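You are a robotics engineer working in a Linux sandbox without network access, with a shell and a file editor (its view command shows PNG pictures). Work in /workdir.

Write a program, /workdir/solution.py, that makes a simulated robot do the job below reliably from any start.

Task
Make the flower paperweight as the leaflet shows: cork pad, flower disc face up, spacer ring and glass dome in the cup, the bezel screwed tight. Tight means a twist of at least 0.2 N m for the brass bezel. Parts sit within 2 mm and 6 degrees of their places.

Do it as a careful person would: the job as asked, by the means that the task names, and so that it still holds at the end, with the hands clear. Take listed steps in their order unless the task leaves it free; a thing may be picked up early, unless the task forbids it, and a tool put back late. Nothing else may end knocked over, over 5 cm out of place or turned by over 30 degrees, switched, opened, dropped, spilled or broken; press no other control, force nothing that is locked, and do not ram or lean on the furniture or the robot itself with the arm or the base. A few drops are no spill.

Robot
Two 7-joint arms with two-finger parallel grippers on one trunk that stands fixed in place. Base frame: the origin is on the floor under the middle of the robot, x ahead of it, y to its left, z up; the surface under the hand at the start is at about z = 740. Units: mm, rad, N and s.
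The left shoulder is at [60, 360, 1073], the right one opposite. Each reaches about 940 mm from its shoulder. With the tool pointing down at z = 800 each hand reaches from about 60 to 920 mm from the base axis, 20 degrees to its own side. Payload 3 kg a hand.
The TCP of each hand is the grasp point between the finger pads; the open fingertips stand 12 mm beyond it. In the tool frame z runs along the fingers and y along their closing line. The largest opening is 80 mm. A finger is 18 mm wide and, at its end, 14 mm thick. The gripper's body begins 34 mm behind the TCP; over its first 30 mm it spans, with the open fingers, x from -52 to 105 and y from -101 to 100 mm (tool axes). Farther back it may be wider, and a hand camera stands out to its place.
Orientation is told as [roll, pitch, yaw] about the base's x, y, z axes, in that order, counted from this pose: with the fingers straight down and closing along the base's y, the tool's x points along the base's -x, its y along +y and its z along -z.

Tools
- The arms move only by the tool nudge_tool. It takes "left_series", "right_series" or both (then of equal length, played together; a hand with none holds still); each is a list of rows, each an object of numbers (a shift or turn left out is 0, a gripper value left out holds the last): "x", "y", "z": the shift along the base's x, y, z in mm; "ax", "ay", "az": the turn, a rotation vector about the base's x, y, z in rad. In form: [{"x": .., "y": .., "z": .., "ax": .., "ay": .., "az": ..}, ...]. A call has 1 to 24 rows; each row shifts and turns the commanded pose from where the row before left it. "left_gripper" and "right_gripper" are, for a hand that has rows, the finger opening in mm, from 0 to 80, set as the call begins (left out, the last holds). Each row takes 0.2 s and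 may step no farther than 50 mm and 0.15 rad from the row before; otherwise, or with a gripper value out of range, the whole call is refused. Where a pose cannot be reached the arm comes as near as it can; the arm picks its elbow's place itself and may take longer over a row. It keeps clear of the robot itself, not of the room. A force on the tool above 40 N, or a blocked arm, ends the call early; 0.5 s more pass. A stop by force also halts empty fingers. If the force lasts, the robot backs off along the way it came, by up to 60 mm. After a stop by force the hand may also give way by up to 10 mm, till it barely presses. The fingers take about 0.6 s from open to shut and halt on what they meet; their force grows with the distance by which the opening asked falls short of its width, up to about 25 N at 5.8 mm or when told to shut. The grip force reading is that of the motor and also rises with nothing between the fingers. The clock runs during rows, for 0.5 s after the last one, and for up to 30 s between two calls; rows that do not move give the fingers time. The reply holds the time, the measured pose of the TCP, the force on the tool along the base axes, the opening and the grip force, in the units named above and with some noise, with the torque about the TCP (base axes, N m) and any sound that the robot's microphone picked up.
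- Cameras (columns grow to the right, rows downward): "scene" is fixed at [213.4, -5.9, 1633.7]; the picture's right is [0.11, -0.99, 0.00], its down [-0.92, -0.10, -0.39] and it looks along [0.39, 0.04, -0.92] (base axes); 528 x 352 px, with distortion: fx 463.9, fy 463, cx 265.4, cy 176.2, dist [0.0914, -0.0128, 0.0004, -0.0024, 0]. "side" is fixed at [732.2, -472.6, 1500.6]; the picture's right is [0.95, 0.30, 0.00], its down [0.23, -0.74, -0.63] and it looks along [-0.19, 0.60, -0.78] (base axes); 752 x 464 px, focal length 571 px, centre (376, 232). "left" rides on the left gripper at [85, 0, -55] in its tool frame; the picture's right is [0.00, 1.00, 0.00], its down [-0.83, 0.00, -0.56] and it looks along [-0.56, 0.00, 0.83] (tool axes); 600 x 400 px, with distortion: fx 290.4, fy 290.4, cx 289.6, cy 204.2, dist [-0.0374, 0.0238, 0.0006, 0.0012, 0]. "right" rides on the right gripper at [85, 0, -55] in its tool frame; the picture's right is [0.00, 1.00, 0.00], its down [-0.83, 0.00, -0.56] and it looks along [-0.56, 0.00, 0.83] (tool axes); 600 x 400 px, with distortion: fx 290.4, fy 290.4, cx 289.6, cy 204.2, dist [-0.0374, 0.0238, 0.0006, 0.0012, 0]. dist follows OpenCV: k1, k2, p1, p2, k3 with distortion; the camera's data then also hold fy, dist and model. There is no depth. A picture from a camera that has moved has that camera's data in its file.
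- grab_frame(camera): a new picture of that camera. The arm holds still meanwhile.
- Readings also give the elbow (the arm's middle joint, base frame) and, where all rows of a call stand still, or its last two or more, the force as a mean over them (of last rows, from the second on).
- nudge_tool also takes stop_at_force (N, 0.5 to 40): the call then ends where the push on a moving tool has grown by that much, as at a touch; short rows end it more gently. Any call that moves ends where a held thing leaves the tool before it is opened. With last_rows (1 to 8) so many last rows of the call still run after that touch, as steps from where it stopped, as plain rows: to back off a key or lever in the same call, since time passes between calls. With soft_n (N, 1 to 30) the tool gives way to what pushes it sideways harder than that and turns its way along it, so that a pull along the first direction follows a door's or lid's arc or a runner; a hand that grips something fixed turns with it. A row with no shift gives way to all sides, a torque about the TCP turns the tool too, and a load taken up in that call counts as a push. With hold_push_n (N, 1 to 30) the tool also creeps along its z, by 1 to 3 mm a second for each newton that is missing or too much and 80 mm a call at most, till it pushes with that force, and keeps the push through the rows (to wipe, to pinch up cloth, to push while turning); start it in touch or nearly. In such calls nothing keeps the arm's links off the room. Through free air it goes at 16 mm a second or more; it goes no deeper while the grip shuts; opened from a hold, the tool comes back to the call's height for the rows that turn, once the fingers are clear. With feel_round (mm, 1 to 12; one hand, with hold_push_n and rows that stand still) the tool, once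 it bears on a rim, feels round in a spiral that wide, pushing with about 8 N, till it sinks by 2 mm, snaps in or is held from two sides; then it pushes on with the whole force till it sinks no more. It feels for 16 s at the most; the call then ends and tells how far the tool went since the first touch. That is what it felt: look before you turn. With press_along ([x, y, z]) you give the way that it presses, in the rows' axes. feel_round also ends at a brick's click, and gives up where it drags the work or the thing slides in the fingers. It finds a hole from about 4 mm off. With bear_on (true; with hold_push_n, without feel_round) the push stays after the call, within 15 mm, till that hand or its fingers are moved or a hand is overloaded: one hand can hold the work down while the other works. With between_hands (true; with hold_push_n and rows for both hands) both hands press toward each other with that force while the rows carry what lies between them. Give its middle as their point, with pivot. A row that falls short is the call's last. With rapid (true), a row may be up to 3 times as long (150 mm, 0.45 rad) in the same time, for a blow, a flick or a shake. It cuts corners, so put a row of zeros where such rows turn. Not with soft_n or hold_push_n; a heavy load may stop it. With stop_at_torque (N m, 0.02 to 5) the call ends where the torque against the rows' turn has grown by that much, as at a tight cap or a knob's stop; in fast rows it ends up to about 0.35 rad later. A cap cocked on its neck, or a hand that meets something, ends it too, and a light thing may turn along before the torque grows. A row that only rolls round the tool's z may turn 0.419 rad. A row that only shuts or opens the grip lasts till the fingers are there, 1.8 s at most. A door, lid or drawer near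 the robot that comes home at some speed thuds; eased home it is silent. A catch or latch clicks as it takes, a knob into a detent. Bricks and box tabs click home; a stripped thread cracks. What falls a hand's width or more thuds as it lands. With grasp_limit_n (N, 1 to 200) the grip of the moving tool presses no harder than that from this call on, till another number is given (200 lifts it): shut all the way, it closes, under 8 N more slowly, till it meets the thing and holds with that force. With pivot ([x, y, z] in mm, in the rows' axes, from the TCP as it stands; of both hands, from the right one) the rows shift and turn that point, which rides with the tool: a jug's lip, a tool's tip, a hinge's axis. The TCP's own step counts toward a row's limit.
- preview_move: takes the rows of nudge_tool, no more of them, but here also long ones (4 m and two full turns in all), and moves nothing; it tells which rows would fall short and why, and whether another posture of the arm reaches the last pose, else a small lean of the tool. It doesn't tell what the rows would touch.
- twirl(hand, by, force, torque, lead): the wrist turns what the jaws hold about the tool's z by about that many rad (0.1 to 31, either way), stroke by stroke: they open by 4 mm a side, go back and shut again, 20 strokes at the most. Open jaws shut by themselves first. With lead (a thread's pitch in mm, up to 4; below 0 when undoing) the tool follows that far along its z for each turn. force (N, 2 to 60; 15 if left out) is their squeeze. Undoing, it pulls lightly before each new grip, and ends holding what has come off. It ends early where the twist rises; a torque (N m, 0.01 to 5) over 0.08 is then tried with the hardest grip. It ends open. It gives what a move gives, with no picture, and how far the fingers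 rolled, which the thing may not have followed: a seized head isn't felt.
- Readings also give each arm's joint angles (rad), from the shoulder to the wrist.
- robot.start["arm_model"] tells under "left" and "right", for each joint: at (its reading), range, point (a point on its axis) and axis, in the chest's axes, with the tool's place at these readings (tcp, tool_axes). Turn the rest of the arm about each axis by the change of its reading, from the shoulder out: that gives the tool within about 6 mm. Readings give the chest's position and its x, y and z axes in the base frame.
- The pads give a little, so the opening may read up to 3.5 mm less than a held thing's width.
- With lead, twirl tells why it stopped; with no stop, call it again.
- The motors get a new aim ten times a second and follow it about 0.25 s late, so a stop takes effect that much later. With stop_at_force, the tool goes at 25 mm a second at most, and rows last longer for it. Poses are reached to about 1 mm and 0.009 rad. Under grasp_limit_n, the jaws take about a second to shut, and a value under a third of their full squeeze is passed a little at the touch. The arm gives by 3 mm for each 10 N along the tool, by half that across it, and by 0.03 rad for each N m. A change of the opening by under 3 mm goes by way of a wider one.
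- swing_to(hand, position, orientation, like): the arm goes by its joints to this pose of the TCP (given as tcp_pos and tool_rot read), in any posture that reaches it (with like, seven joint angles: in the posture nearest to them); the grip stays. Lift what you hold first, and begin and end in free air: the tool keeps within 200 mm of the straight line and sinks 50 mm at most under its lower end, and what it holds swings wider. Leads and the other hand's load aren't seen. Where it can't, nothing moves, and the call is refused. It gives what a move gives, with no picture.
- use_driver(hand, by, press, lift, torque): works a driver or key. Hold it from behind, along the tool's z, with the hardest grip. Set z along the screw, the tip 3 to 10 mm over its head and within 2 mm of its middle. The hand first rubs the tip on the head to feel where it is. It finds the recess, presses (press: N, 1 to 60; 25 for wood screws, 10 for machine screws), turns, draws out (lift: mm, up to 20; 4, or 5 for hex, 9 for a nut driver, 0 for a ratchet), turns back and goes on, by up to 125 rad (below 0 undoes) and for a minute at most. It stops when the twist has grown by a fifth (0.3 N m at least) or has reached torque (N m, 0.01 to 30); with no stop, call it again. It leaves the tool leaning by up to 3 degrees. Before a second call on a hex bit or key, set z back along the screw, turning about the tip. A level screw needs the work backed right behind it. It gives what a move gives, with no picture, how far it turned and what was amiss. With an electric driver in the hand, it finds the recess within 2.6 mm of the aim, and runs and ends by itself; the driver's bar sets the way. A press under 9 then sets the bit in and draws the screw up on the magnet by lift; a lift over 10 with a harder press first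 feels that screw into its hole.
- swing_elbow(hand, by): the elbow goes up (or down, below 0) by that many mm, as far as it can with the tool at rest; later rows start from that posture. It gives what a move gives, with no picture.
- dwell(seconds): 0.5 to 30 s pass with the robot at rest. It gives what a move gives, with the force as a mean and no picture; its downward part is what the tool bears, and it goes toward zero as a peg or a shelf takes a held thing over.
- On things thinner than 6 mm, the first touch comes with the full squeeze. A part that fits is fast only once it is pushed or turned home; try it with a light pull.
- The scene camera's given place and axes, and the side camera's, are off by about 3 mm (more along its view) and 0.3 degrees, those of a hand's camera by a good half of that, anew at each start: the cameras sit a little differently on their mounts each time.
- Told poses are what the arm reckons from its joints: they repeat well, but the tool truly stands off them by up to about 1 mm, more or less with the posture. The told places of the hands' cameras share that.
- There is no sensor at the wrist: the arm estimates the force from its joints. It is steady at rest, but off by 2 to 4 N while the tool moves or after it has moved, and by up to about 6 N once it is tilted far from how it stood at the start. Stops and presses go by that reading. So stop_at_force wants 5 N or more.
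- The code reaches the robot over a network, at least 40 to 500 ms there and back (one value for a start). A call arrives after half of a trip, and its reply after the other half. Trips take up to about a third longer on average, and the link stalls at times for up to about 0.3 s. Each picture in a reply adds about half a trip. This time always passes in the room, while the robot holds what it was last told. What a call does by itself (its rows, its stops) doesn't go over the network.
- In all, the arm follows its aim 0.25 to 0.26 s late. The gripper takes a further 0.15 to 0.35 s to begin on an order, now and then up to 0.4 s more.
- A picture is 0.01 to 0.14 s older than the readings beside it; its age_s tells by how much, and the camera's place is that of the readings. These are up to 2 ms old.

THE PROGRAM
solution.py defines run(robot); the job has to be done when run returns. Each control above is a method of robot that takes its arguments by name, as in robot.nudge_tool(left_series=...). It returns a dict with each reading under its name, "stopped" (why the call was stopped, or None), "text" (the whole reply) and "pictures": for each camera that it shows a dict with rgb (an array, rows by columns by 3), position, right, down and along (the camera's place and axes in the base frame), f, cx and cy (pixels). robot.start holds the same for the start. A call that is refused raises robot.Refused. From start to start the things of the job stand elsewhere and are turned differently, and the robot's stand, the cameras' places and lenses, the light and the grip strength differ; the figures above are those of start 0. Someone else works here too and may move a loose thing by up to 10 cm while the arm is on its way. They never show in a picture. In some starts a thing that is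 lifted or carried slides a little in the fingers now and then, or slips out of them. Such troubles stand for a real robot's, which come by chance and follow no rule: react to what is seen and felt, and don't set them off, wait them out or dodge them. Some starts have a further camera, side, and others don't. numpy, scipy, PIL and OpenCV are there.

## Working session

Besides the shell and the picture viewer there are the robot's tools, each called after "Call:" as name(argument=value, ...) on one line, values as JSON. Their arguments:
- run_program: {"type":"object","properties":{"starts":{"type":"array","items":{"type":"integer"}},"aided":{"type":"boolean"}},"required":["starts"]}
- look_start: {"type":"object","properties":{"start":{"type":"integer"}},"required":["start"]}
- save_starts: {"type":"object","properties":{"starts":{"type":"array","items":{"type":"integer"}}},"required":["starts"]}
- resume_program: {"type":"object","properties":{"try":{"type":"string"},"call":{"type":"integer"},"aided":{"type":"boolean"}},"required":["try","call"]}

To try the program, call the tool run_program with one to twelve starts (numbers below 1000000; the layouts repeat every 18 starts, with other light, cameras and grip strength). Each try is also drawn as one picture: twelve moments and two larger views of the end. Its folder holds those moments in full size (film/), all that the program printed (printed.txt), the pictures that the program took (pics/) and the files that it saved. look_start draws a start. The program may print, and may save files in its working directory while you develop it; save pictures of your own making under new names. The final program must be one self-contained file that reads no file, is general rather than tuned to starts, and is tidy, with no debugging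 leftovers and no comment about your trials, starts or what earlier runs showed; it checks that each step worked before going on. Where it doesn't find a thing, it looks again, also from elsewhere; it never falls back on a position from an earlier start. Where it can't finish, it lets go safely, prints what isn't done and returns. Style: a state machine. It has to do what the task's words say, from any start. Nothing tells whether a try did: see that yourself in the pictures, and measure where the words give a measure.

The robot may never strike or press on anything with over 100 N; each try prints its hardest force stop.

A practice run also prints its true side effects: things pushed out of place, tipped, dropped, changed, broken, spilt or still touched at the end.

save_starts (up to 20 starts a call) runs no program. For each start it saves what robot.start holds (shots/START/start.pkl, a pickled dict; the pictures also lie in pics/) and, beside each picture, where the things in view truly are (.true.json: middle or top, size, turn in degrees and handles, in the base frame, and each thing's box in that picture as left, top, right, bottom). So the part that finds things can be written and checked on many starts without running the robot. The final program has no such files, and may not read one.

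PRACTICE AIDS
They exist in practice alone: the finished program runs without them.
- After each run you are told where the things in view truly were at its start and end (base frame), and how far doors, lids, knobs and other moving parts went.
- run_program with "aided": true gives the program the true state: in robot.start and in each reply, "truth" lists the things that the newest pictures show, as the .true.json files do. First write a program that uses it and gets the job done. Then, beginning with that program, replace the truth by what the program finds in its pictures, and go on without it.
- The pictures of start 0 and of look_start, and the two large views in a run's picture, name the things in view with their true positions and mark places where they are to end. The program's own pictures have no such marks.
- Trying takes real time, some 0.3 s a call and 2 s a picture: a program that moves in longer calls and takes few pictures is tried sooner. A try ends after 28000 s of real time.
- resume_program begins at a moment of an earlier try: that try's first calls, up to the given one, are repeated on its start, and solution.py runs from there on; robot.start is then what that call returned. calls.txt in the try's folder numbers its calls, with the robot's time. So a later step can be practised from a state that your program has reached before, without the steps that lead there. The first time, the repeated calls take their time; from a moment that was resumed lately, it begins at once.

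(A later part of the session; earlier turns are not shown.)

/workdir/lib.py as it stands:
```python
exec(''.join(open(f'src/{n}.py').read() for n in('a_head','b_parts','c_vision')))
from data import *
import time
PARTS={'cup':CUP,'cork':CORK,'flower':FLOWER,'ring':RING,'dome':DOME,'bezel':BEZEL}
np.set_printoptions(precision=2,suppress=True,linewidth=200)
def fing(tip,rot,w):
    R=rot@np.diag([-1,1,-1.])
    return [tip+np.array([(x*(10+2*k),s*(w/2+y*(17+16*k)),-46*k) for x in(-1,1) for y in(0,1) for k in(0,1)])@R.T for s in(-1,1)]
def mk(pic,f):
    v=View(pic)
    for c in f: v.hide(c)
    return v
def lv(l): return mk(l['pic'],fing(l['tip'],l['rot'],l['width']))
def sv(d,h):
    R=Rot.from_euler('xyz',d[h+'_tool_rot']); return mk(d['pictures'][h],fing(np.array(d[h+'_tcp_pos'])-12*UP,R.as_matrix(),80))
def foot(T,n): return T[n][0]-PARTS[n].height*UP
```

```bash
cd /workdir && cat src/f_job.py
```

```text
# ---------------------------------------------------------------- the job

VANTAGES = ((555, 170), (680, 170), (560, 340), (460, 170))  # of the left hand; the right one's are mirrored
VANTAGE_HEIGHT = TABLE + 250.0
PARKED = (450, 450)
STROKE = 1.5  # how far the fingers turn the bezel at a time
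SCREWED_DOWN = 5.9  # the bezel's top above the rim
RUN_PUSH, TIGHT_PUSH = 15.0, 28.0
TIGHT = 0.28  # N m: the twist asked for, with a margin for the reading


class State(Enum):
    SURVEY = auto()
    CHOOSE = auto()
    CALIBRATE = auto()
    PICK = auto()
    PLACE = auto()
    SET_ASIDE = auto()
    CHECK = auto()
    SWEEP_IN = auto()
    ORIENT = auto()
    SCREW = auto()
    UNDO = auto()
    TIGHTEN = auto()
    RECOVER = auto()
    DONE = auto()
    FAILED = auto()


TRIES = {State.SURVEY: 7, State.CHOOSE: 20, State.PICK: 12, State.PLACE: 12, State.ORIENT: 12, State.SCREW: 40, State.UNDO: 2}


class Job:
    """The state machine. Each state is the method of its name, and returns the next state."""

    def __init__(self, robot):
        self.hands = [Hand(robot, "left"), Hand(robot, "right")]
        self.hand = self.hands[0]  # the one at work
        self.bench = Bench()
        self.stance = None
        self.holding = False
        self.unchecked = False  # the part may be in the cup, but that hasn't been confirmed
        self.lids = []  # the bezel's height before each light stroke
        self.trouble = None

    @property
    def part(self):
        """The part whose turn it is, or None when all are in."""
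        return next((part for part in ORDER if part not in self.bench.placed), None)

    def run(self):
        state, visits = State.SURVEY, Counter()
        while state not in (State.DONE, State.FAILED):
            visits[state, self.part] += 1
            if visits[state, self.part] > TRIES.get(state, 6):
                state = self.fail(f"the step {state.name} keeps failing")
                break
            print(state.name, self.part and self.part.name, self.hand.side); self.state = state.name  #DBG
            try:
                state = getattr(self, state.name.lower())()
            except Stopped as stop:
                print(f"Stopped in {state.name}: {stop}")
                state = State.RECOVER
            except Lost:
                state = State.SURVEY
        self.withdraw()
        if state is State.DONE:
            print(f"The paperweight is assembled; its bezel is down on its seat and withstands a twist of {TIGHT} N m.")
        else:
            undone = [f"the {part.name} is not in place" for part in ORDER if part not in self.bench.placed]
            print(f"Not finished, as {self.trouble}: {', '.join(undone + ['the bezel is not tight'])}.")

    def fail(self, trouble):
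        self.trouble = trouble
        return State.FAILED

    # ---- moves and looks that the states share

    def park(self, hand):
        place = np.array([PARKED[0], hand.sign * PARKED[1], VANTAGE_HEIGHT])
        if np.linalg.norm(hand.aim - place) > 10:
            self.travel(hand, place, 0.0, 0.0)

    def take(self, hand):
        """Put a hand to work, with the other out of its way."""
        for other in self.hands:
            if other is not hand:
                self.park(other)
        self.hand = hand

    def travel(self, hand, point, yaw, lean, opening=None):
        """Rise, cross the table and go on to the point. A held part is kept low, so it can't fall far."""
        height = HOVER
        if self.holding and hand is self.hand and DOME not in self.bench.placed:
            height = self.bench.cup[2] + 8 + self.part.grip_height
        hand.rise(height)
        end = at_height(point, height) if self.holding and hand is self.hand else point
        for pose in self.bench.route(hand, end, yaw, lean) if self.bench.leaflet else [np.r_[end, yaw, lean]]:
            hand.move(pose[:3], pose[3], pose[4], opening=opening)
        if end is not point:
            hand.move(point)

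    def hover(self, point, stance, opening=None):
        self.take(stance.hand)
        self.travel(stance.hand, at_height(point, HOVER), stance.yaw, stance.lean, opening)

    def see_cup(self, view, span=8.0):
        """Bring the cup's place up to date; false if it isn't where it was."""
        bench, hand = self.bench, self.hand
        depth = 6.0 if not hand.calibrated else 0.0 if DOME in bench.placed else 1.5
        pose = recognise(view, bench.cup_model(), at_height(bench.cup, hand.rim), span, depth)
        if pose is None or abs(pose.place[2] - hand.rim) > depth + 3:
            return False
        bench.cup = pose.place
        if hand.calibrated:
            hand.rim += 0.3 * (pose.place[2] - hand.rim)
        bench.turn = base_turn([view], bench.cup, near=bench.turn)
        return True

    def see_part(self, view, part):
        """Bring a loose part's pose up to date; false if it isn't where it was."""
        bench = self.bench
        pose = recognise(view, part, bench.poses[part].place, 10.0, 3.0 if self.hand.calibrated else 6.0)
        if pose is None or (part.disc and pose.tilt < 0.1 and not has_colours(view, part, pose.place)):
            return False
        bench.note(part, pose, [view])
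        return True

    def look_twice(self, see):
        """Try a look, and if it shows nothing another from a little farther back."""
        hand = self.hand
        if see(hand.look()):
            return True
        start = hand.aim
        hand.move(start - 25 * direction(hand.bearing(start)))
        found = see(hand.look())
        hand.move(start)
        return found

    def see_held(self, view):
        """The pose of the part in the fingers, which is then left out of the view."""
        hand, part = self.hand, self.part
        pose = recognise(view, part, hand.point - part.grip_height * UP, 6.0, 3.0 if part.disc else 7.5)
        if pose is not None and part is FLOWER:
            self.bench.leaf = leaf_turn(view, pose.place)
        foot = hand.point - part.grip_height * UP if pose is None else pose.place
        border = (part.radius + 1) * direction(np.arange(24) * np.pi / 12)
        view.hide(np.vstack([foot + border - UP, foot + border + part.height * UP]))
        return pose

    def check_grip(self):
        if not -4.0 < self.hand.width - self.part.grip_width < 7.0:
            raise Stopped(f"the {self.part.name} is not in the fingers")

    def let_go(self, opening):
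        self.hand.grip(opening)
        self.holding = False
        self.hand.rise(HOVER)

    def resume(self):
        """The state that goes on from what is known now."""
        if self.holding:
            return State.PLACE
        if self.part is None:
            return State.SCREW
        return State.CHECK if self.unchecked else State.CHOOSE

    def withdraw(self):
        """Set down what is held, and take both hands well clear."""
        try:
            if self.holding and self.set_aside() is not State.CHOOSE:
                self.hand.feel(TABLE)
                self.let_go(80.0)
            for hand in sorted(self.hands, key=lambda hand: hand.aim[2]):
                self.park(hand)
        except Stopped as stop:
            print(f"Stopped while withdrawing: {stop}")

    # ---- the states

    def survey(self):
        """Look over the table from above, from more places until the cup and the next part are found."""
        views = []
        for count, (x, y) in enumerate(VANTAGES, 1):
            for hand in sorted(self.hands, key=lambda hand: hand.aim[2]):
                if not (self.holding and hand is self.hand):
                    self.travel(hand, np.array([x, hand.sign * y, VANTAGE_HEIGHT]), 0.0, 0.0, opening=80.0)
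                    views.append(hand.look())
                elif count == 1:
                    self.travel(hand, np.array([x, hand.sign * (y + 110), HOVER]), -0.4 * hand.sign, hand.lean)
                    self.see_held(view := hand.look())
                    views.append(view)
            loose = [part for part in ORDER if part not in self.bench.placed and not (part is self.part and (self.holding or self.unchecked))]
            if count > 1 and self.bench.take_stock(views, loose, self.part, sure=0.05 if count < len(VANTAGES) else 0.015):
                if self.part in loose and np.linalg.norm((self.bench.poses[self.part].place - self.bench.cup)[:2]) < 30:
                    self.unchecked = True
                    del self.bench.poses[self.part]
                return self.resume()
        return self.fail("the base, the leaflet or the next part can't be found")

    def choose(self):
        """Plan the next pick. Hands that will be needed are calibrated first, while the cup is still open."""
        bench = self.bench
        if self.part not in bench.poses:
            return State.SURVEY
        plans = [bench.plan_pick(self.hands, self.part, self.hand)]
        plans += [bench.plan_pick(self.hands, part) for part in bench.poses if part is not self.part]
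        if plans[0] is None:
            return self.fail(f"no hand can get at the {self.part.name}")
        for plan in plans[::-1]:
            if plan and not plan.hand.calibrated:
                self.stance = plan
                return State.CALIBRATE
        self.stance = plans[0]
        return State.PICK

    def calibrate(self):
        """Find where the hand's camera really sits, from two turned views of one thing and a touch on the rim."""
        bench, hand = self.bench, self.stance.hand
        for part in [CUP, *(part for part in ORDER if part in bench.poses)]:
            place = bench.cup if part is CUP else bench.poses[part].place
            stance = bench.plan_turning([hand], place if part is CUP else at_height(place, HOVER), part, 1.2)
            if stance:
                break
        else:
            hand.calibrated = True
            return self.resume()
        height, equations, seen = TABLE + RIM_TOP if part is CUP else place[2], [], []
        for turn in (0.6, -0.6):
            self.hover(place, replace(stance, yaw=stance.yaw + turn), opening=64.0)
            if not self.look_twice(self.see_cup if part is CUP else lambda view: self.see_part(view, part)):
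                return State.SURVEY
            place = bench.cup if part is CUP else bench.poses[part].place
            equations.append(np.hstack([-hand.rot.as_matrix(), np.eye(3)[:, :2]]))
            seen.append(place - height * UP)
        solution = np.linalg.lstsq(np.vstack(equations), np.concatenate(seen), rcond=None)[0]
        print("   mount", np.round(solution, 2))  #DBG
        if np.linalg.norm(solution[:3]) > 9:
            return State.CALIBRATE
        place[:] = *solution[3:], height
        if part is CUP:
            hand.move(at_height(place, HOVER), opening=RIM_OPENING)
            felt = hand.feel(height + bench.lid)
            hand.rise(HOVER)
            if felt is None or abs(felt - bench.lid - height) > 4:
                return State.CALIBRATE
            solution[2] += felt - bench.lid - height
            place[2] = hand.rim = felt - bench.lid
        hand.mount, hand.calibrated = solution[:3], True
        return self.resume()

    def pick(self):
        bench, part, hand = self.bench, self.part, self.stance.hand
        self.hover(bench.poses[part].place, self.stance, opening_for(part))
        if not self.look_twice(lambda view: self.see_part(view, part)):
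            return State.SURVEY
        stance = bench.plan_pick(self.hands, part, hand)
        if stance is None or stance.hand is not hand:
            return State.CHOOSE
        pose = bench.poses[part]
        print("   stance", round(stance.yaw, 2), stance.lean, round(stance.cost, 1), round(hand.stretch(pose.place, stance.yaw, stance.lean)))  #DBG
        self.hover(pose.place, stance)
        foot = pose.place[2]
        floor = foot - REST_TOP if part in bench.rails else foot
        if pose.tilt > 0.1:
            felt = hand.feel(foot, beyond=2.0)
            foot = hand.point[2] - part.grip_height if felt is None else felt
        else:
            felt = hand.feel(floor)
            if felt is not None and felt > floor + 3:
                bench.blocked.append((pose.place, stance.yaw))
                hand.rise(HOVER)
                return State.CHOOSE
            foot += 0.0 if felt is None else felt - floor
        hand.settle(at_height(pose.place, foot + part.grip_height), (0.8, 0.8, 0.25 if part.disc else 0.6))
        hand.grip(0.0, grasp_limit_n=part.squeeze)
        print("   grip", hand.width)  #DBG
        self.holding = True
        self.check_grip()
        del bench.poses[part]
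        return State.PLACE

    def place(self):
        bench, part, hand = self.bench, self.part, self.hand
        stance = bench.plan_place(hand, part)
        if stance is None:
            return State.SET_ASIDE
        yaw_before = hand.yaw
        self.hover(bench.cup, stance)
        bench.leaf += hand.yaw - yaw_before
        self.check_grip()
        view = hand.look()
        held = self.see_held(view)
        if held is None or held.tilt > 0.12:
            return State.SET_ASIDE
        if not self.see_cup(view):
            return State.SURVEY
        offset = hand.point - held.place
        print("   offset", np.round(offset, 2), "base", round(np.degrees(bench.turn), 1), "leaf", round(np.degrees(wrap(bench.leaf - LEAF)), 1))  #DBG
        yaw = hand.yaw
        if part is FLOWER:
            turn = min(bench.flower_turns(bench.leaf), key=abs)
            if abs(turn) > 0.15:
                return State.PLACE
            yaw, offset, bench.leaf = yaw + turn, attitude(turn).apply(offset), bench.leaf + turn
        target = bench.cup + offset
        clear = DOME.seat + DOME.height + 3 if part is BEZEL else 2.5
        hand.move(at_height(target, HOVER), yaw)
        hand.settle(at_height(target, max(target[2], bench.cup[2]) + clear), (0.3, 0.3, 1.5))
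        expected = bench.cup[2] if part.disc else target[2] + part.seat
        felt = hand.feel(expected)
        print("   above expected", felt and round(felt - expected, 2))  #DBG
        self.check_grip()
        if felt is None or felt > expected + (4.0 if part.disc else 1.3):
            hand.rise(HOVER)
            return State.PLACE
        self.unchecked = True
        self.let_go(2 * part.radius + 9)
        return State.CHECK

    def set_aside(self):
        """Leave the held part on bare table, to be taken afresh or by the other hand."""
        bench, part, hand = self.bench, self.part, self.hand
        spot, stance = bench.plan_spot(self.hands, hand, part)
        if stance is None:
            return self.fail(f"there is no room to set the {part.name} down")
        yaw_before = hand.yaw
        self.hover(spot, stance)
        bench.leaf += hand.yaw - yaw_before
        self.check_grip()
        view = hand.look()
        self.see_held(view)
        seen = view.sees(view.project(CHART + TABLE * UP)) & (np.linalg.norm((CHART - spot)[..., :2], axis=-1) < part.radius + 12)
        if bare_table([view])[seen].mean() < 0.9:
            bench.bare[seen] = False
            return State.SET_ASIDE
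        hand.feel(TABLE + part.grip_height, beyond=part.grip_height + 9)
        self.let_go(opening_for(part))
        bench.note(part, Pose(spot, UP, 1.0), [])
        return State.CHOOSE

    def check(self):
        """Make sure that the part lies flat on its seat."""
        bench, part = self.bench, self.part
        stance = bench.plan_turning([hand for hand in self.hands if hand.calibrated], bench.cup, CUP, 0.0)
        if np.linalg.norm((self.hand.aim - bench.cup)[:2]) < 10:
            stance = Stance(self.hand, self.hand.yaw, self.hand.lean, 0.0)
        if stance is None:
            return self.fail("no hand reaches the cup")
        self.hover(bench.cup, stance, opening=64.0)
        hand, view = self.hand, self.hand.look()
        if part.disc:
            self.see_cup(view, span=4.0)
        seat = bench.cup + part.seat * UP
        if not part.edges_in_cup:
            hand.move(at_height(seat, HOVER), opening=0.0)
            felt = hand.feel(seat[2] + part.height)
            hand.rise(HOVER)
            above = -np.inf if felt is None else felt - seat[2] - part.height
        else:
            pose = recognise(view, replace(part, edges=part.edges_in_cup, by_brass=part is BEZEL), seat, 4.0, 0.0)
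            above = -np.inf if pose is None else np.linalg.norm(pose.place - seat)
        print("   above seat", round(above, 2))  #DBG
        if abs(above) < part.leeway:
            return State.ORIENT if part is FLOWER else self.accept()
        lying = recognise(view, part, bench.cup, 16.0, 3.0) if above > 0 or part.edges_in_cup else None
        if lying and not has_colours(view, part, lying.place):
            lying = None
        if above > 0 or lying:
            bench.poses[part] = lying or Pose(bench.cup.copy(), UP, 0.0)
            return State.SWEEP_IN
        self.unchecked = False
        return State.SURVEY

    def accept(self):
        bench, part = self.bench, self.part
        if part is BEZEL:
            bench.lid = part.seat + part.height
        bench.placed.append(part)
        bench.poses.pop(part, None)
        self.unchecked = False
        return self.resume()

    def orient(self):
        """Turn the flower disc where it lies, under fingertips that rest lightly on it, till it is as the leaflet shows."""
        bench, hand = self.bench, self.hand
        hand.grip(64.0)
        view = hand.look()
        if not self.see_cup(view):
            raise Lost
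        seat = bench.cup + FLOWER.seat * UP
        if not has_colours(view, FLOWER, seat):
            return self.fail("the flower disc lies face down in the cup")
        turn = min(bench.flower_turns(leaf_turn(view, seat)), key=abs)
        print("   leaf off", round(np.degrees(turn), 1))  #DBG
        turn = np.clip(1.25 * turn, -STROKE, STROKE)  # the disc lags behind the fingers
        stance = bench.plan_turning([hand], bench.cup, CUP, abs(turn))
        if abs(turn) < 0.07 or stance is None:
            return self.accept()
        centred = bench.cup - tips_from_grip(stance.yaw, stance.lean)
        self.hover(centred, replace(stance, yaw=stance.yaw - turn / 2), opening=6.0)
        hand.settle(at_height(centred, bench.cup[2] + 2), (0.5, 0.5, 1.5))
        rest = hand.force
        if hand.feel(seat[2] + FLOWER.height) is not None:
            hand.press(8.0, rest)
            hand.turn(turn, 0.06)
        hand.rise(HOVER)
        return State.ORIENT

    def sweep_in(self):
        """Push a part that is caught on the rim to the middle, with fingers that close just over the rim."""
        bench, part, hand = self.bench, self.part, self.hand
        offset = at_height(bench.poses.pop(part).place - bench.cup, 0.0)
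        across = np.arctan2(offset[1], offset[0]) + np.pi / 2
        for wanted, start in ((across, bench.cup + offset / 2), (across + np.pi / 2, bench.cup)):
            askew = abs(wrap(2 * (YAWS - wanted))) / 2
            stance = cheapest(best_yaw(hand, lean, bench.effort(hand, bench.cup, lean, 80.0, CUP) + 8 * askew) for lean in LEANS)
            if stance is None:
                return self.fail("no hand reaches the cup")
            self.hover(start, stance, opening=80.0)
            if not hand.lower(bench.cup[2] + 3, gently=False):
                hand.settle(start + 0.6 * UP, (1.0, 1.0, 0.3))
                hand.move(bench.cup + 0.6 * UP, step=3.0)
                hand.grip(2 * part.radius, grasp_limit_n=5.0)
            self.let_go(80.0)
        return State.CHECK

    def stroke(self, push, turn, twist=None):
        """Press the fingertips on the bezel and turn them; true if they meet the given twist."""
        bench = self.bench
        if np.linalg.norm((self.hand.aim - bench.cup)[:2]) > 8 or self.hand.aim[2] > HOVER - 5:
            self.stance = bench.plan_turning([hand for hand in self.hands if hand.calibrated], bench.cup + bench.lid * UP, CUP, STROKE)
            if self.stance is None:
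                raise Stopped("no hand can turn the bezel")
            self.hover(bench.cup, replace(self.stance, yaw=self.stance.yaw - turn / 2), opening=64.0)
            if not self.look_twice(self.see_cup):
                raise Lost
            self.hand.move(at_height(bench.cup, HOVER), opening=RIM_OPENING)
            if self.hand.lower(bench.cup[2] + bench.lid + 5, gently=False):
                raise Lost
        else:
            self.hand.move(self.hand.aim, self.stance.yaw - turn / 2, self.stance.lean)
            self.see_cup(self.hand.look(), span=3.0)
        hand, top = self.hand, bench.cup + bench.lid * UP
        hand.send(hand.rows_to(top + 2.0 * UP) + [hand.STILL] * 3)
        rest = hand.force
        felt = hand.feel(top[2])
        if felt is None:
            raise Lost
        bench.lid = felt - bench.cup[2]
        hand.press(push, rest)
        f0, t0, y0 = hand.force - rest, hand.twist, hand.yaw  #DBG
        met = hand.turn(turn, 0.125 if push < TIGHT_PUSH else 0.04, twist)
        print("   lid", round(bench.lid, 2), f0, t0, "->", hand.force - rest, hand.twist, twist, met, round(hand.yaw - y0, 2), "base", np.round(bench.cup, 1), round(np.degrees(bench.turn), 1))  #DBG
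        hand.send(hand.rows_to(at_height(bench.cup, felt + 5), step=5.0))
        return met

    def screw(self):
        """One stroke with a light push, till the bezel is down on the dome's flange."""
        self.stroke(RUN_PUSH, -STROKE)
        self.lids.append(self.bench.lid)
        stalled = len(self.lids) > 4 and self.lids[-5] - self.lids[-1] < 0.5
        return State.TIGHTEN if stalled or self.bench.lid < SCREWED_DOWN + 0.4 else State.SCREW

    def undo(self):
        """The bezel has stopped short of its seat: turn it back, so that the thread can take anew."""
        for _ in range(3):
            self.stroke(TIGHT_PUSH, STROKE)
        self.lids.clear()
        return State.SCREW

    def tighten(self):
        """One stroke with a hard push, and a second one that has to meet the full twist."""
        self.stroke(TIGHT_PUSH, -STROKE)
        if not self.stroke(TIGHT_PUSH, -STROKE / 2, TIGHT):
            return State.TIGHTEN
        return State.DONE if self.bench.lid < SCREWED_DOWN + 1.5 else State.UNDO

    def recover(self):
        """After a stop: see whether the part is still held, get clear, and look again."""
        hand = self.hand
        hand.send([hand.STILL] * 3)
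        if self.holding and not -4.0 < hand.width - self.part.grip_width < 7.0:
            self.holding = False
            self.unchecked = np.linalg.norm((hand.point - self.bench.cup)[:2]) < 60
            hand.grip(opening_for(self.part))
        hand.rise(HOVER)
        return self.resume() if self.holding or self.unchecked or self.part is None else State.SURVEY


def run(robot):
    Job(robot).run()
```

```bash
cd /workdir && cat exp/d1.py src/z_debug.py exp/h.py; ls runs | tail -30; grep -B6 "above seat -inf" runs/022_start*/log.txt | cut -c1-200 | head -80
```

```text
import os
def run(robot):
    j = Job(robot); JOB.append(j); b = j.bench
    rng = np.random.default_rng(int(abs(robot.start["left_tcp_pos"][0] * 10 + robot.start["right_tcp_pos"][1] * 1000 + robot.start["pictures"]["scene"]["position"][0] * 100000)) + SEED)
    done = set(); place = j.place
    def hook():
        part, h = j.part, j.hand
        if part in done or part.name.split()[-1] not in WHICH: return place()
        done.add(part)
        st = b.plan_place(h, part)
        if st is None: return place()
        d = np.linalg.norm((h.aim - b.cup)[:2]); u = at_height(h.aim - b.cup, 0) / d
        r = rng.uniform(*RANGE) if RANGE[0] >= 0 else d - rng.uniform(10, 45)
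        p = b.cup + min(r, d) * u
        j.hover(p, st)
        print("! drop", part.name, "at", round(float(r)), "from the cup")
        h.grip(h.width + 8)
        raise Stopped("dropped")
    j.place = hook
    if STOP_EARLY: j.screw = lambda: State.DONE
    j.run()
    print("! time", robot.dwell(seconds=0.5)["t"])
SEED=1; WHICH=("pad","disc","ring","dome","bezel"); RANGE=(0,70); STOP_EARLY=True


import builtins, pickle  #DBG
LOOKS = []  #DBG
def print(*a):  #DBG
    s = " ".join(map(str, a))  #DBG
    open("log.txt", "a").write(s + "\n")  #DBG
    if s.startswith(("Stopped", "Not ", "The ", "!")): builtins.print(s[:170])  #DBG
_look = Hand.look  #DBG
def _logged(self):  #DBG
    v = _look(self); j = JOB[0]; b = j.bench  #DBG
    LOOKS.append(dict(side=self.side, pos=v.pos, rot=self.rot.as_matrix(), tips=self.tips, point=self.point, width=self.width, yaw=self.yaw, lean=self.lean, cal=self.calibrated,  #DBG
        cup=None if b.cup is None else b.cup.copy(), turn=b.turn, lid=b.lid, placed=len(b.placed), holding=j.holding, state=getattr(j, "state", None), poses={p.name: q.place.copy() for p, q in b.poses.items()}))  #DBG
    pickle.dump(LOOKS, open("looks.pkl", "wb")); print("   look", len(LOOKS) - 1, self.side)  #DBG
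    return v  #DBG
Hand.look = _logged  #DBG
JOB = []  #DBG
def run(robot):  #DBG
    JOB.append(Job(robot)); JOB[0].run()  #DBG
    print("! time", robot.dwell(seconds=0.5)["t"])  #DBG

import builtins
P = builtins.print
np.set_printoptions(precision=2, suppress=True, linewidth=200, legacy="1.25")
def resumed(robot, side, mounts, cup, turn, placed, leaflet=800.0):
    robot.start.setdefault("arm_model", {s: {"point": [[60, y, 0]]} for s, y in (("left", 360), ("right", -360))})
    j = Job(robot); JOB.append(j); b = j.bench; j.hand = j.hands[side]
    for h, m in zip(j.hands, mounts):
        if m is not None: h.mount = np.array(m, float); h.calibrated = True; h.rim = cup[2]
    b.cup = np.array(cup, float); b.turn = np.radians(turn); b.placed = list(ORDER[:placed]); b.leaflet = (np.array([1.0, 0, 0]), leaflet)
    return j, b, j.hand
018_start14
018_start4
018_start6
019_start20
019_start21
019_start22
019_start23
019_start25
019_start26
019_start27
019_start30
019_start31
019_start33
019_start34
019_start35
020_start31
021_start35
022_start36
022_start37
022_start39
022_start40
022_start42
022_start44
022_start46
022_start47
022_start49
022_start50
022_start51
022_start52
023_start51
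runs/022_start47/log.txt-   felt [ 733.56 -102.42  775.59] [-2.  -0.7  0. ]
runs/022_start47/log.txt-   above expected 0.14
runs/022_start47/log.txt-CHECK spacer ring left
runs/022_start47/log.txt-   look 17 left
runs/022_start47/log.txt-   see cup 0.91 [ 735.6 -103.5  775.6] 0.0
runs/022_start47/log.txt-   see spacer ring 0.42 [ 733.7 -102.3  770.8] 0.0
runs/022_start47/log.txt:   above seat -inf
--
runs/022_start47/log.txt-   settle 1 [-0.95  0.52 -0.11] [-0.003  0.002 -0.002]
runs/022_start47/log.txt-   settle 1 [-0.71  0.31  0.19] [ 0.    -0.     0.001]
runs/022_start47/log.txt-CHECK spacer ring left
runs/022_start47/log.txt-   look 18 left
runs/022_start47/log.txt-   see cup 0.84 [ 735.9 -103.7  775.6] 0.0
runs/022_start47/log.txt-   see spacer ring 0.45 [ 732.5 -102.2  770.8] 0.0
runs/022_start47/log.txt:   above seat -inf
--
runs/022_start47/log.txt-   glass dome [728.  13. 740.] 0.273
runs/022_start47/log.txt-   brass bezel [628.  77. 740.] 0.845
runs/022_start47/log.txt-CHECK spacer ring left
runs/022_start47/log.txt-   look 23 right
runs/022_start47/log.txt-   see cup 1.0 [ 736.6 -104.8  775.2] 0.0
runs/022_start47/log.txt-   see spacer ring 0.42 [ 733.9 -103.3  770.4] 0.0
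runs/022_start47/log.txt:   above seat -inf
--
runs/022_start52/log.txt-PLACE cork pad left
runs/022_start52/log.txt-Stopped in PLACE: stopped in row 6 (left hand): the held thing left the tool; the commanded pose is now the measured one
runs/022_start52/log.txt-RECOVER cork pad left
runs/022_start52/log.txt-CHECK cork pad left
runs/022_start52/log.txt-   look 9 left
runs/022_start52/log.txt-   see cup 1.0 [752.   67.4 775.1] 0.0
runs/022_start52/log.txt:   above seat -inf
```

```bash
cd /workdir && sed -n '/PICK spacer/,/PICK glass/p' runs/022_start47/log.txt | cut -c1-160 | head -120; python lk.py 022_start47 | sed -n 15,32p; cat lk.py draw.py crop.py mont.py
```

```text
PICK spacer ring right
   look 15 left
   see spacer ring 0.95 [783.7 218.6 752. ] 0.0
   stance 0.22 0.26 7.4 618
   felt [781.81 218.77 740.48] [-1.6 -0.4 -0.4]
   settle 3 [0.27 0.68 0.01] [-0.     0.    -0.003]
   grip 42.6
PLACE spacer ring left
   look 16 left
   see spacer ring 0.69 [ 737.2 -106.5  815.7] 0.0
   see cup 1.0 [ 735.7 -103.5  775.4] 0.0
   offset [-2.39  1.72  1.36] base -144.2 leaf 170.5
   settle 4 [-0.21 -0.6  -0.02] [-0.003  0.002 -0.003]
   felt [ 733.56 -102.42  775.59] [-2.  -0.7  0. ]
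   above expected 0.14
CHECK spacer ring left
   look 17 left
   see cup 0.91 [ 735.6 -103.5  775.6] 0.0
   see spacer ring 0.42 [ 733.7 -102.3  770.8] 0.0
   above seat -inf
   see spacer ring 0.88 [ 735.2 -104.3  772.8] 6.6
SWEEP_IN spacer ring left
   settle 1 [-0.95  0.52 -0.11] [-0.003  0.002 -0.002]
   settle 1 [-0.71  0.31  0.19] [ 0.    -0.     0.001]
CHECK spacer ring left
   look 18 left
   see cup 0.84 [ 735.9 -103.7  775.6] 0.0
   see spacer ring 0.45 [ 732.5 -102.2  770.8] 0.0
   above seat -inf
   see spacer ring 0.54 [ 733.6 -121.   760.4] 10.2
SURVEY spacer ring left
   look 19 left
   look 20 right
   look 21 left
   look 22 right
   cup [ 736. -105.  775.] 0.134 leaflet 856.0
   spacer ring [ 745. -115.  760.] 0.083
   glass dome [728.  13. 740.] 0.273
   brass bezel [628.  77. 740.] 0.845
CHECK spacer ring left
   look 23 right
   see cup 1.0 [ 736.6 -104.8  775.2] 0.0
   see spacer ring 0.42 [ 733.9 -103.3  770.4] 0.0
   above seat -inf
   see spacer ring 0.77 [ 737.4 -104.6  772.3] 0.0
SWEEP_IN spacer ring right
   settle 1 [-0.18  0.63 -0.02] [ 0.  0. -0.]
   settle 2 [0.57 0.07 0.08] [0.002 0.001 0.004]
CHECK spacer ring right
   look 24 right
   see cup 0.99 [ 737.1 -104.8  775.1] 0.0
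   see spacer ring 1.0 [ 738.  -104.2  770.3] 0.0
   above seat 0.97
CHOOSE glass dome right
PICK glass dome right
14 76 097_right.png ORIENT 1 False [ 736.8 -105.2  775.4] -0.93 0.1 0.0
15 79 100_left.png PICK 2 False [ 736.8 -105.2  775.4] 0.22 0.26 0.0
16 91 115_left.png PLACE 2 True [ 736.8 -105.2  775.4] -0.57 0.26 0.0
17 102 128_left.png CHECK 2 False [ 735.7 -103.5  775.4] -0.57 0.26 0.0
18 120 149_left.png CHECK 2 False [ 735.6 -103.5  775.6] -1.48 0.34 0.0
19 122 152_left.png SURVEY 2 False [ 735.9 -103.7  775.6] 0.0 0.0 0.0
20 124 154_right.png SURVEY 2 False [ 735.9 -103.7  775.6] 0.0 0.0 0.0
21 126 156_left.png SURVEY 2 False [ 735.9 -103.7  775.6] 0.0 0.0 0.0
22 128 158_right.png SURVEY 2 False [ 735.9 -103.7  775.6] 0.0 0.0 0.0
23 131 162_right.png CHECK 2 False [ 735.8 -104.6  775.6] 0.35 0.0 0.0
24 150 183_right.png CHECK 2 False [ 736.6 -104.8  775.2] 0.31 0.0 0.0
25 152 186_right.png PICK 3 False [ 737.1 -104.8  775.1] 0.52 0.0 0.0
26 162 197_right.png PLACE 3 True [ 737.1 -104.8  775.1] 0.52 0.0 0.0
27 170 205_right.png CHECK 3 False [ 737.3 -104.7  775.3] 0.52 0.0 0.0
28 176 212_right.png PICK 4 False [ 737.3 -104.7  775.3] 0.65 0.0 0.0
29 186 223_right.png PLACE 4 True [ 737.3 -104.7  775.3] 0.65 0.0 0.0
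30 195 232_right.png CHECK 4 False [ 737.  -104.8  775.2] 0.65 0.0 0.0
31 197 234_right.png SCREW 5 False [ 737.  -104.8  775.2] 1.1 0.0 8.9
import pickle,glob,sys,numpy as np
from dev import load
def looks(run):
    L=pickle.load(open(f'runs/{run}/looks.pkl','rb'))
    P=sorted(f for f in glob.glob(f'runs/{run}/pics/*.png') if not f.split('/')[-1].startswith('000'))
    C=[int(l.split()[0]) for l in open(f'runs/{run}/calls.txt') if 'grab_frame' in l]
    assert len(P)==len(L),(len(P),len(L))
    for k,(l,p) in enumerate(zip(L,P)): l['file']=p; l['k']=k; l['call']=C[k] if len(C)==len(L) else None; l['run']=run
    return L
if __name__=='__main__':
    for l in looks(sys.argv[1]): print(l['k'],l['call'],l['file'].split('/')[-1],l['state'],l['placed'],l['holding'],None if l['cup'] is None else np.round(l['cup'],1),round(l['yaw'],2),l['lean'],round(l['lid'],1))
from lib import *
from dev import load
def overlay(view, fits, centre, half=60, zoom=5):
    c=view.project(centre); x0,y0=int(c[0]-half*1.4),int(c[1]-half)
    M=np.array([[zoom,0,-(x0-0.5)*zoom-0.5],[0,zoom,-(y0-0.5)*zoom-0.5]])
    im=cv2.warpAffine(np.clip(view.rgb,0,255).astype(np.uint8),M,(int(2.8*half*zoom),2*half*zoom),flags=cv2.INTER_CUBIC)
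    for place,edges,normal in fits:
        o,t=outline(view,place,edges,normal); uv,ac,off,s=nearest_edges(view,place+o,t,1.5)
        for p,f,k in zip(uv,off,s):
            q=M@np.r_[p,1]; cv2.circle(im,(int(q[0]),int(q[1])),2,(0,255,0) if k>0 and abs(f)<.7 else (255,0,0),-1)
    return im[::-1,::-1].copy()
def show(ims,cols,f='/tmp/a.png'):
    while len(ims)%cols: ims.append(ims[0]*0)
    cv2.imwrite(f,np.vstack([np.hstack(ims[k:k+cols]) for k in range(0,len(ims),cols)])[:,:,::-1])
import sys,cv2,numpy as np
# crop.py out cols files... : centre crop near fingertips, turned upright
out,cols=sys.argv[1],int(sys.argv[2]); ims=[]
for f in sys.argv[3:]:
    i=cv2.imread(f)[::-1,::-1][30:250,170:450]
    i=cv2.resize(i,None,fx=1.4,fy=1.4,interpolation=cv2.INTER_CUBIC)
    cv2.putText(i,f.split('/')[-1][:-4],(5,15),0,.5,(0,0,255),1); ims.append(i)
while len(ims)%cols: ims.append(ims[0]*0)
cv2.imwrite(out,np.vstack([np.hstack(ims[k:k+cols]) for k in range(0,len(ims),cols)]))
import pickle,numpy as np,cv2
ims=[pickle.load(open(f'shots/{s}/start.pkl','rb'))['pictures']['scene']['rgb'][:,:,::-1] for s in range(18)]
print([i.shape for i in ims])
ims=[cv2.resize(i,(528,352)) for i in ims]
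for k in range(2):
    cv2.imwrite(f'pics/scenes{k}.png',np.vstack([np.hstack(ims[9*k+3*r:9*k+3*r+3]) for r in range(3)]))
```

```bash
cd /workdir && python crop.py /tmp/a.png 3 runs/022_start47/pics/{115_left,128_left,149_left,162_right,183_right}.png
```

```text
(no output)
```

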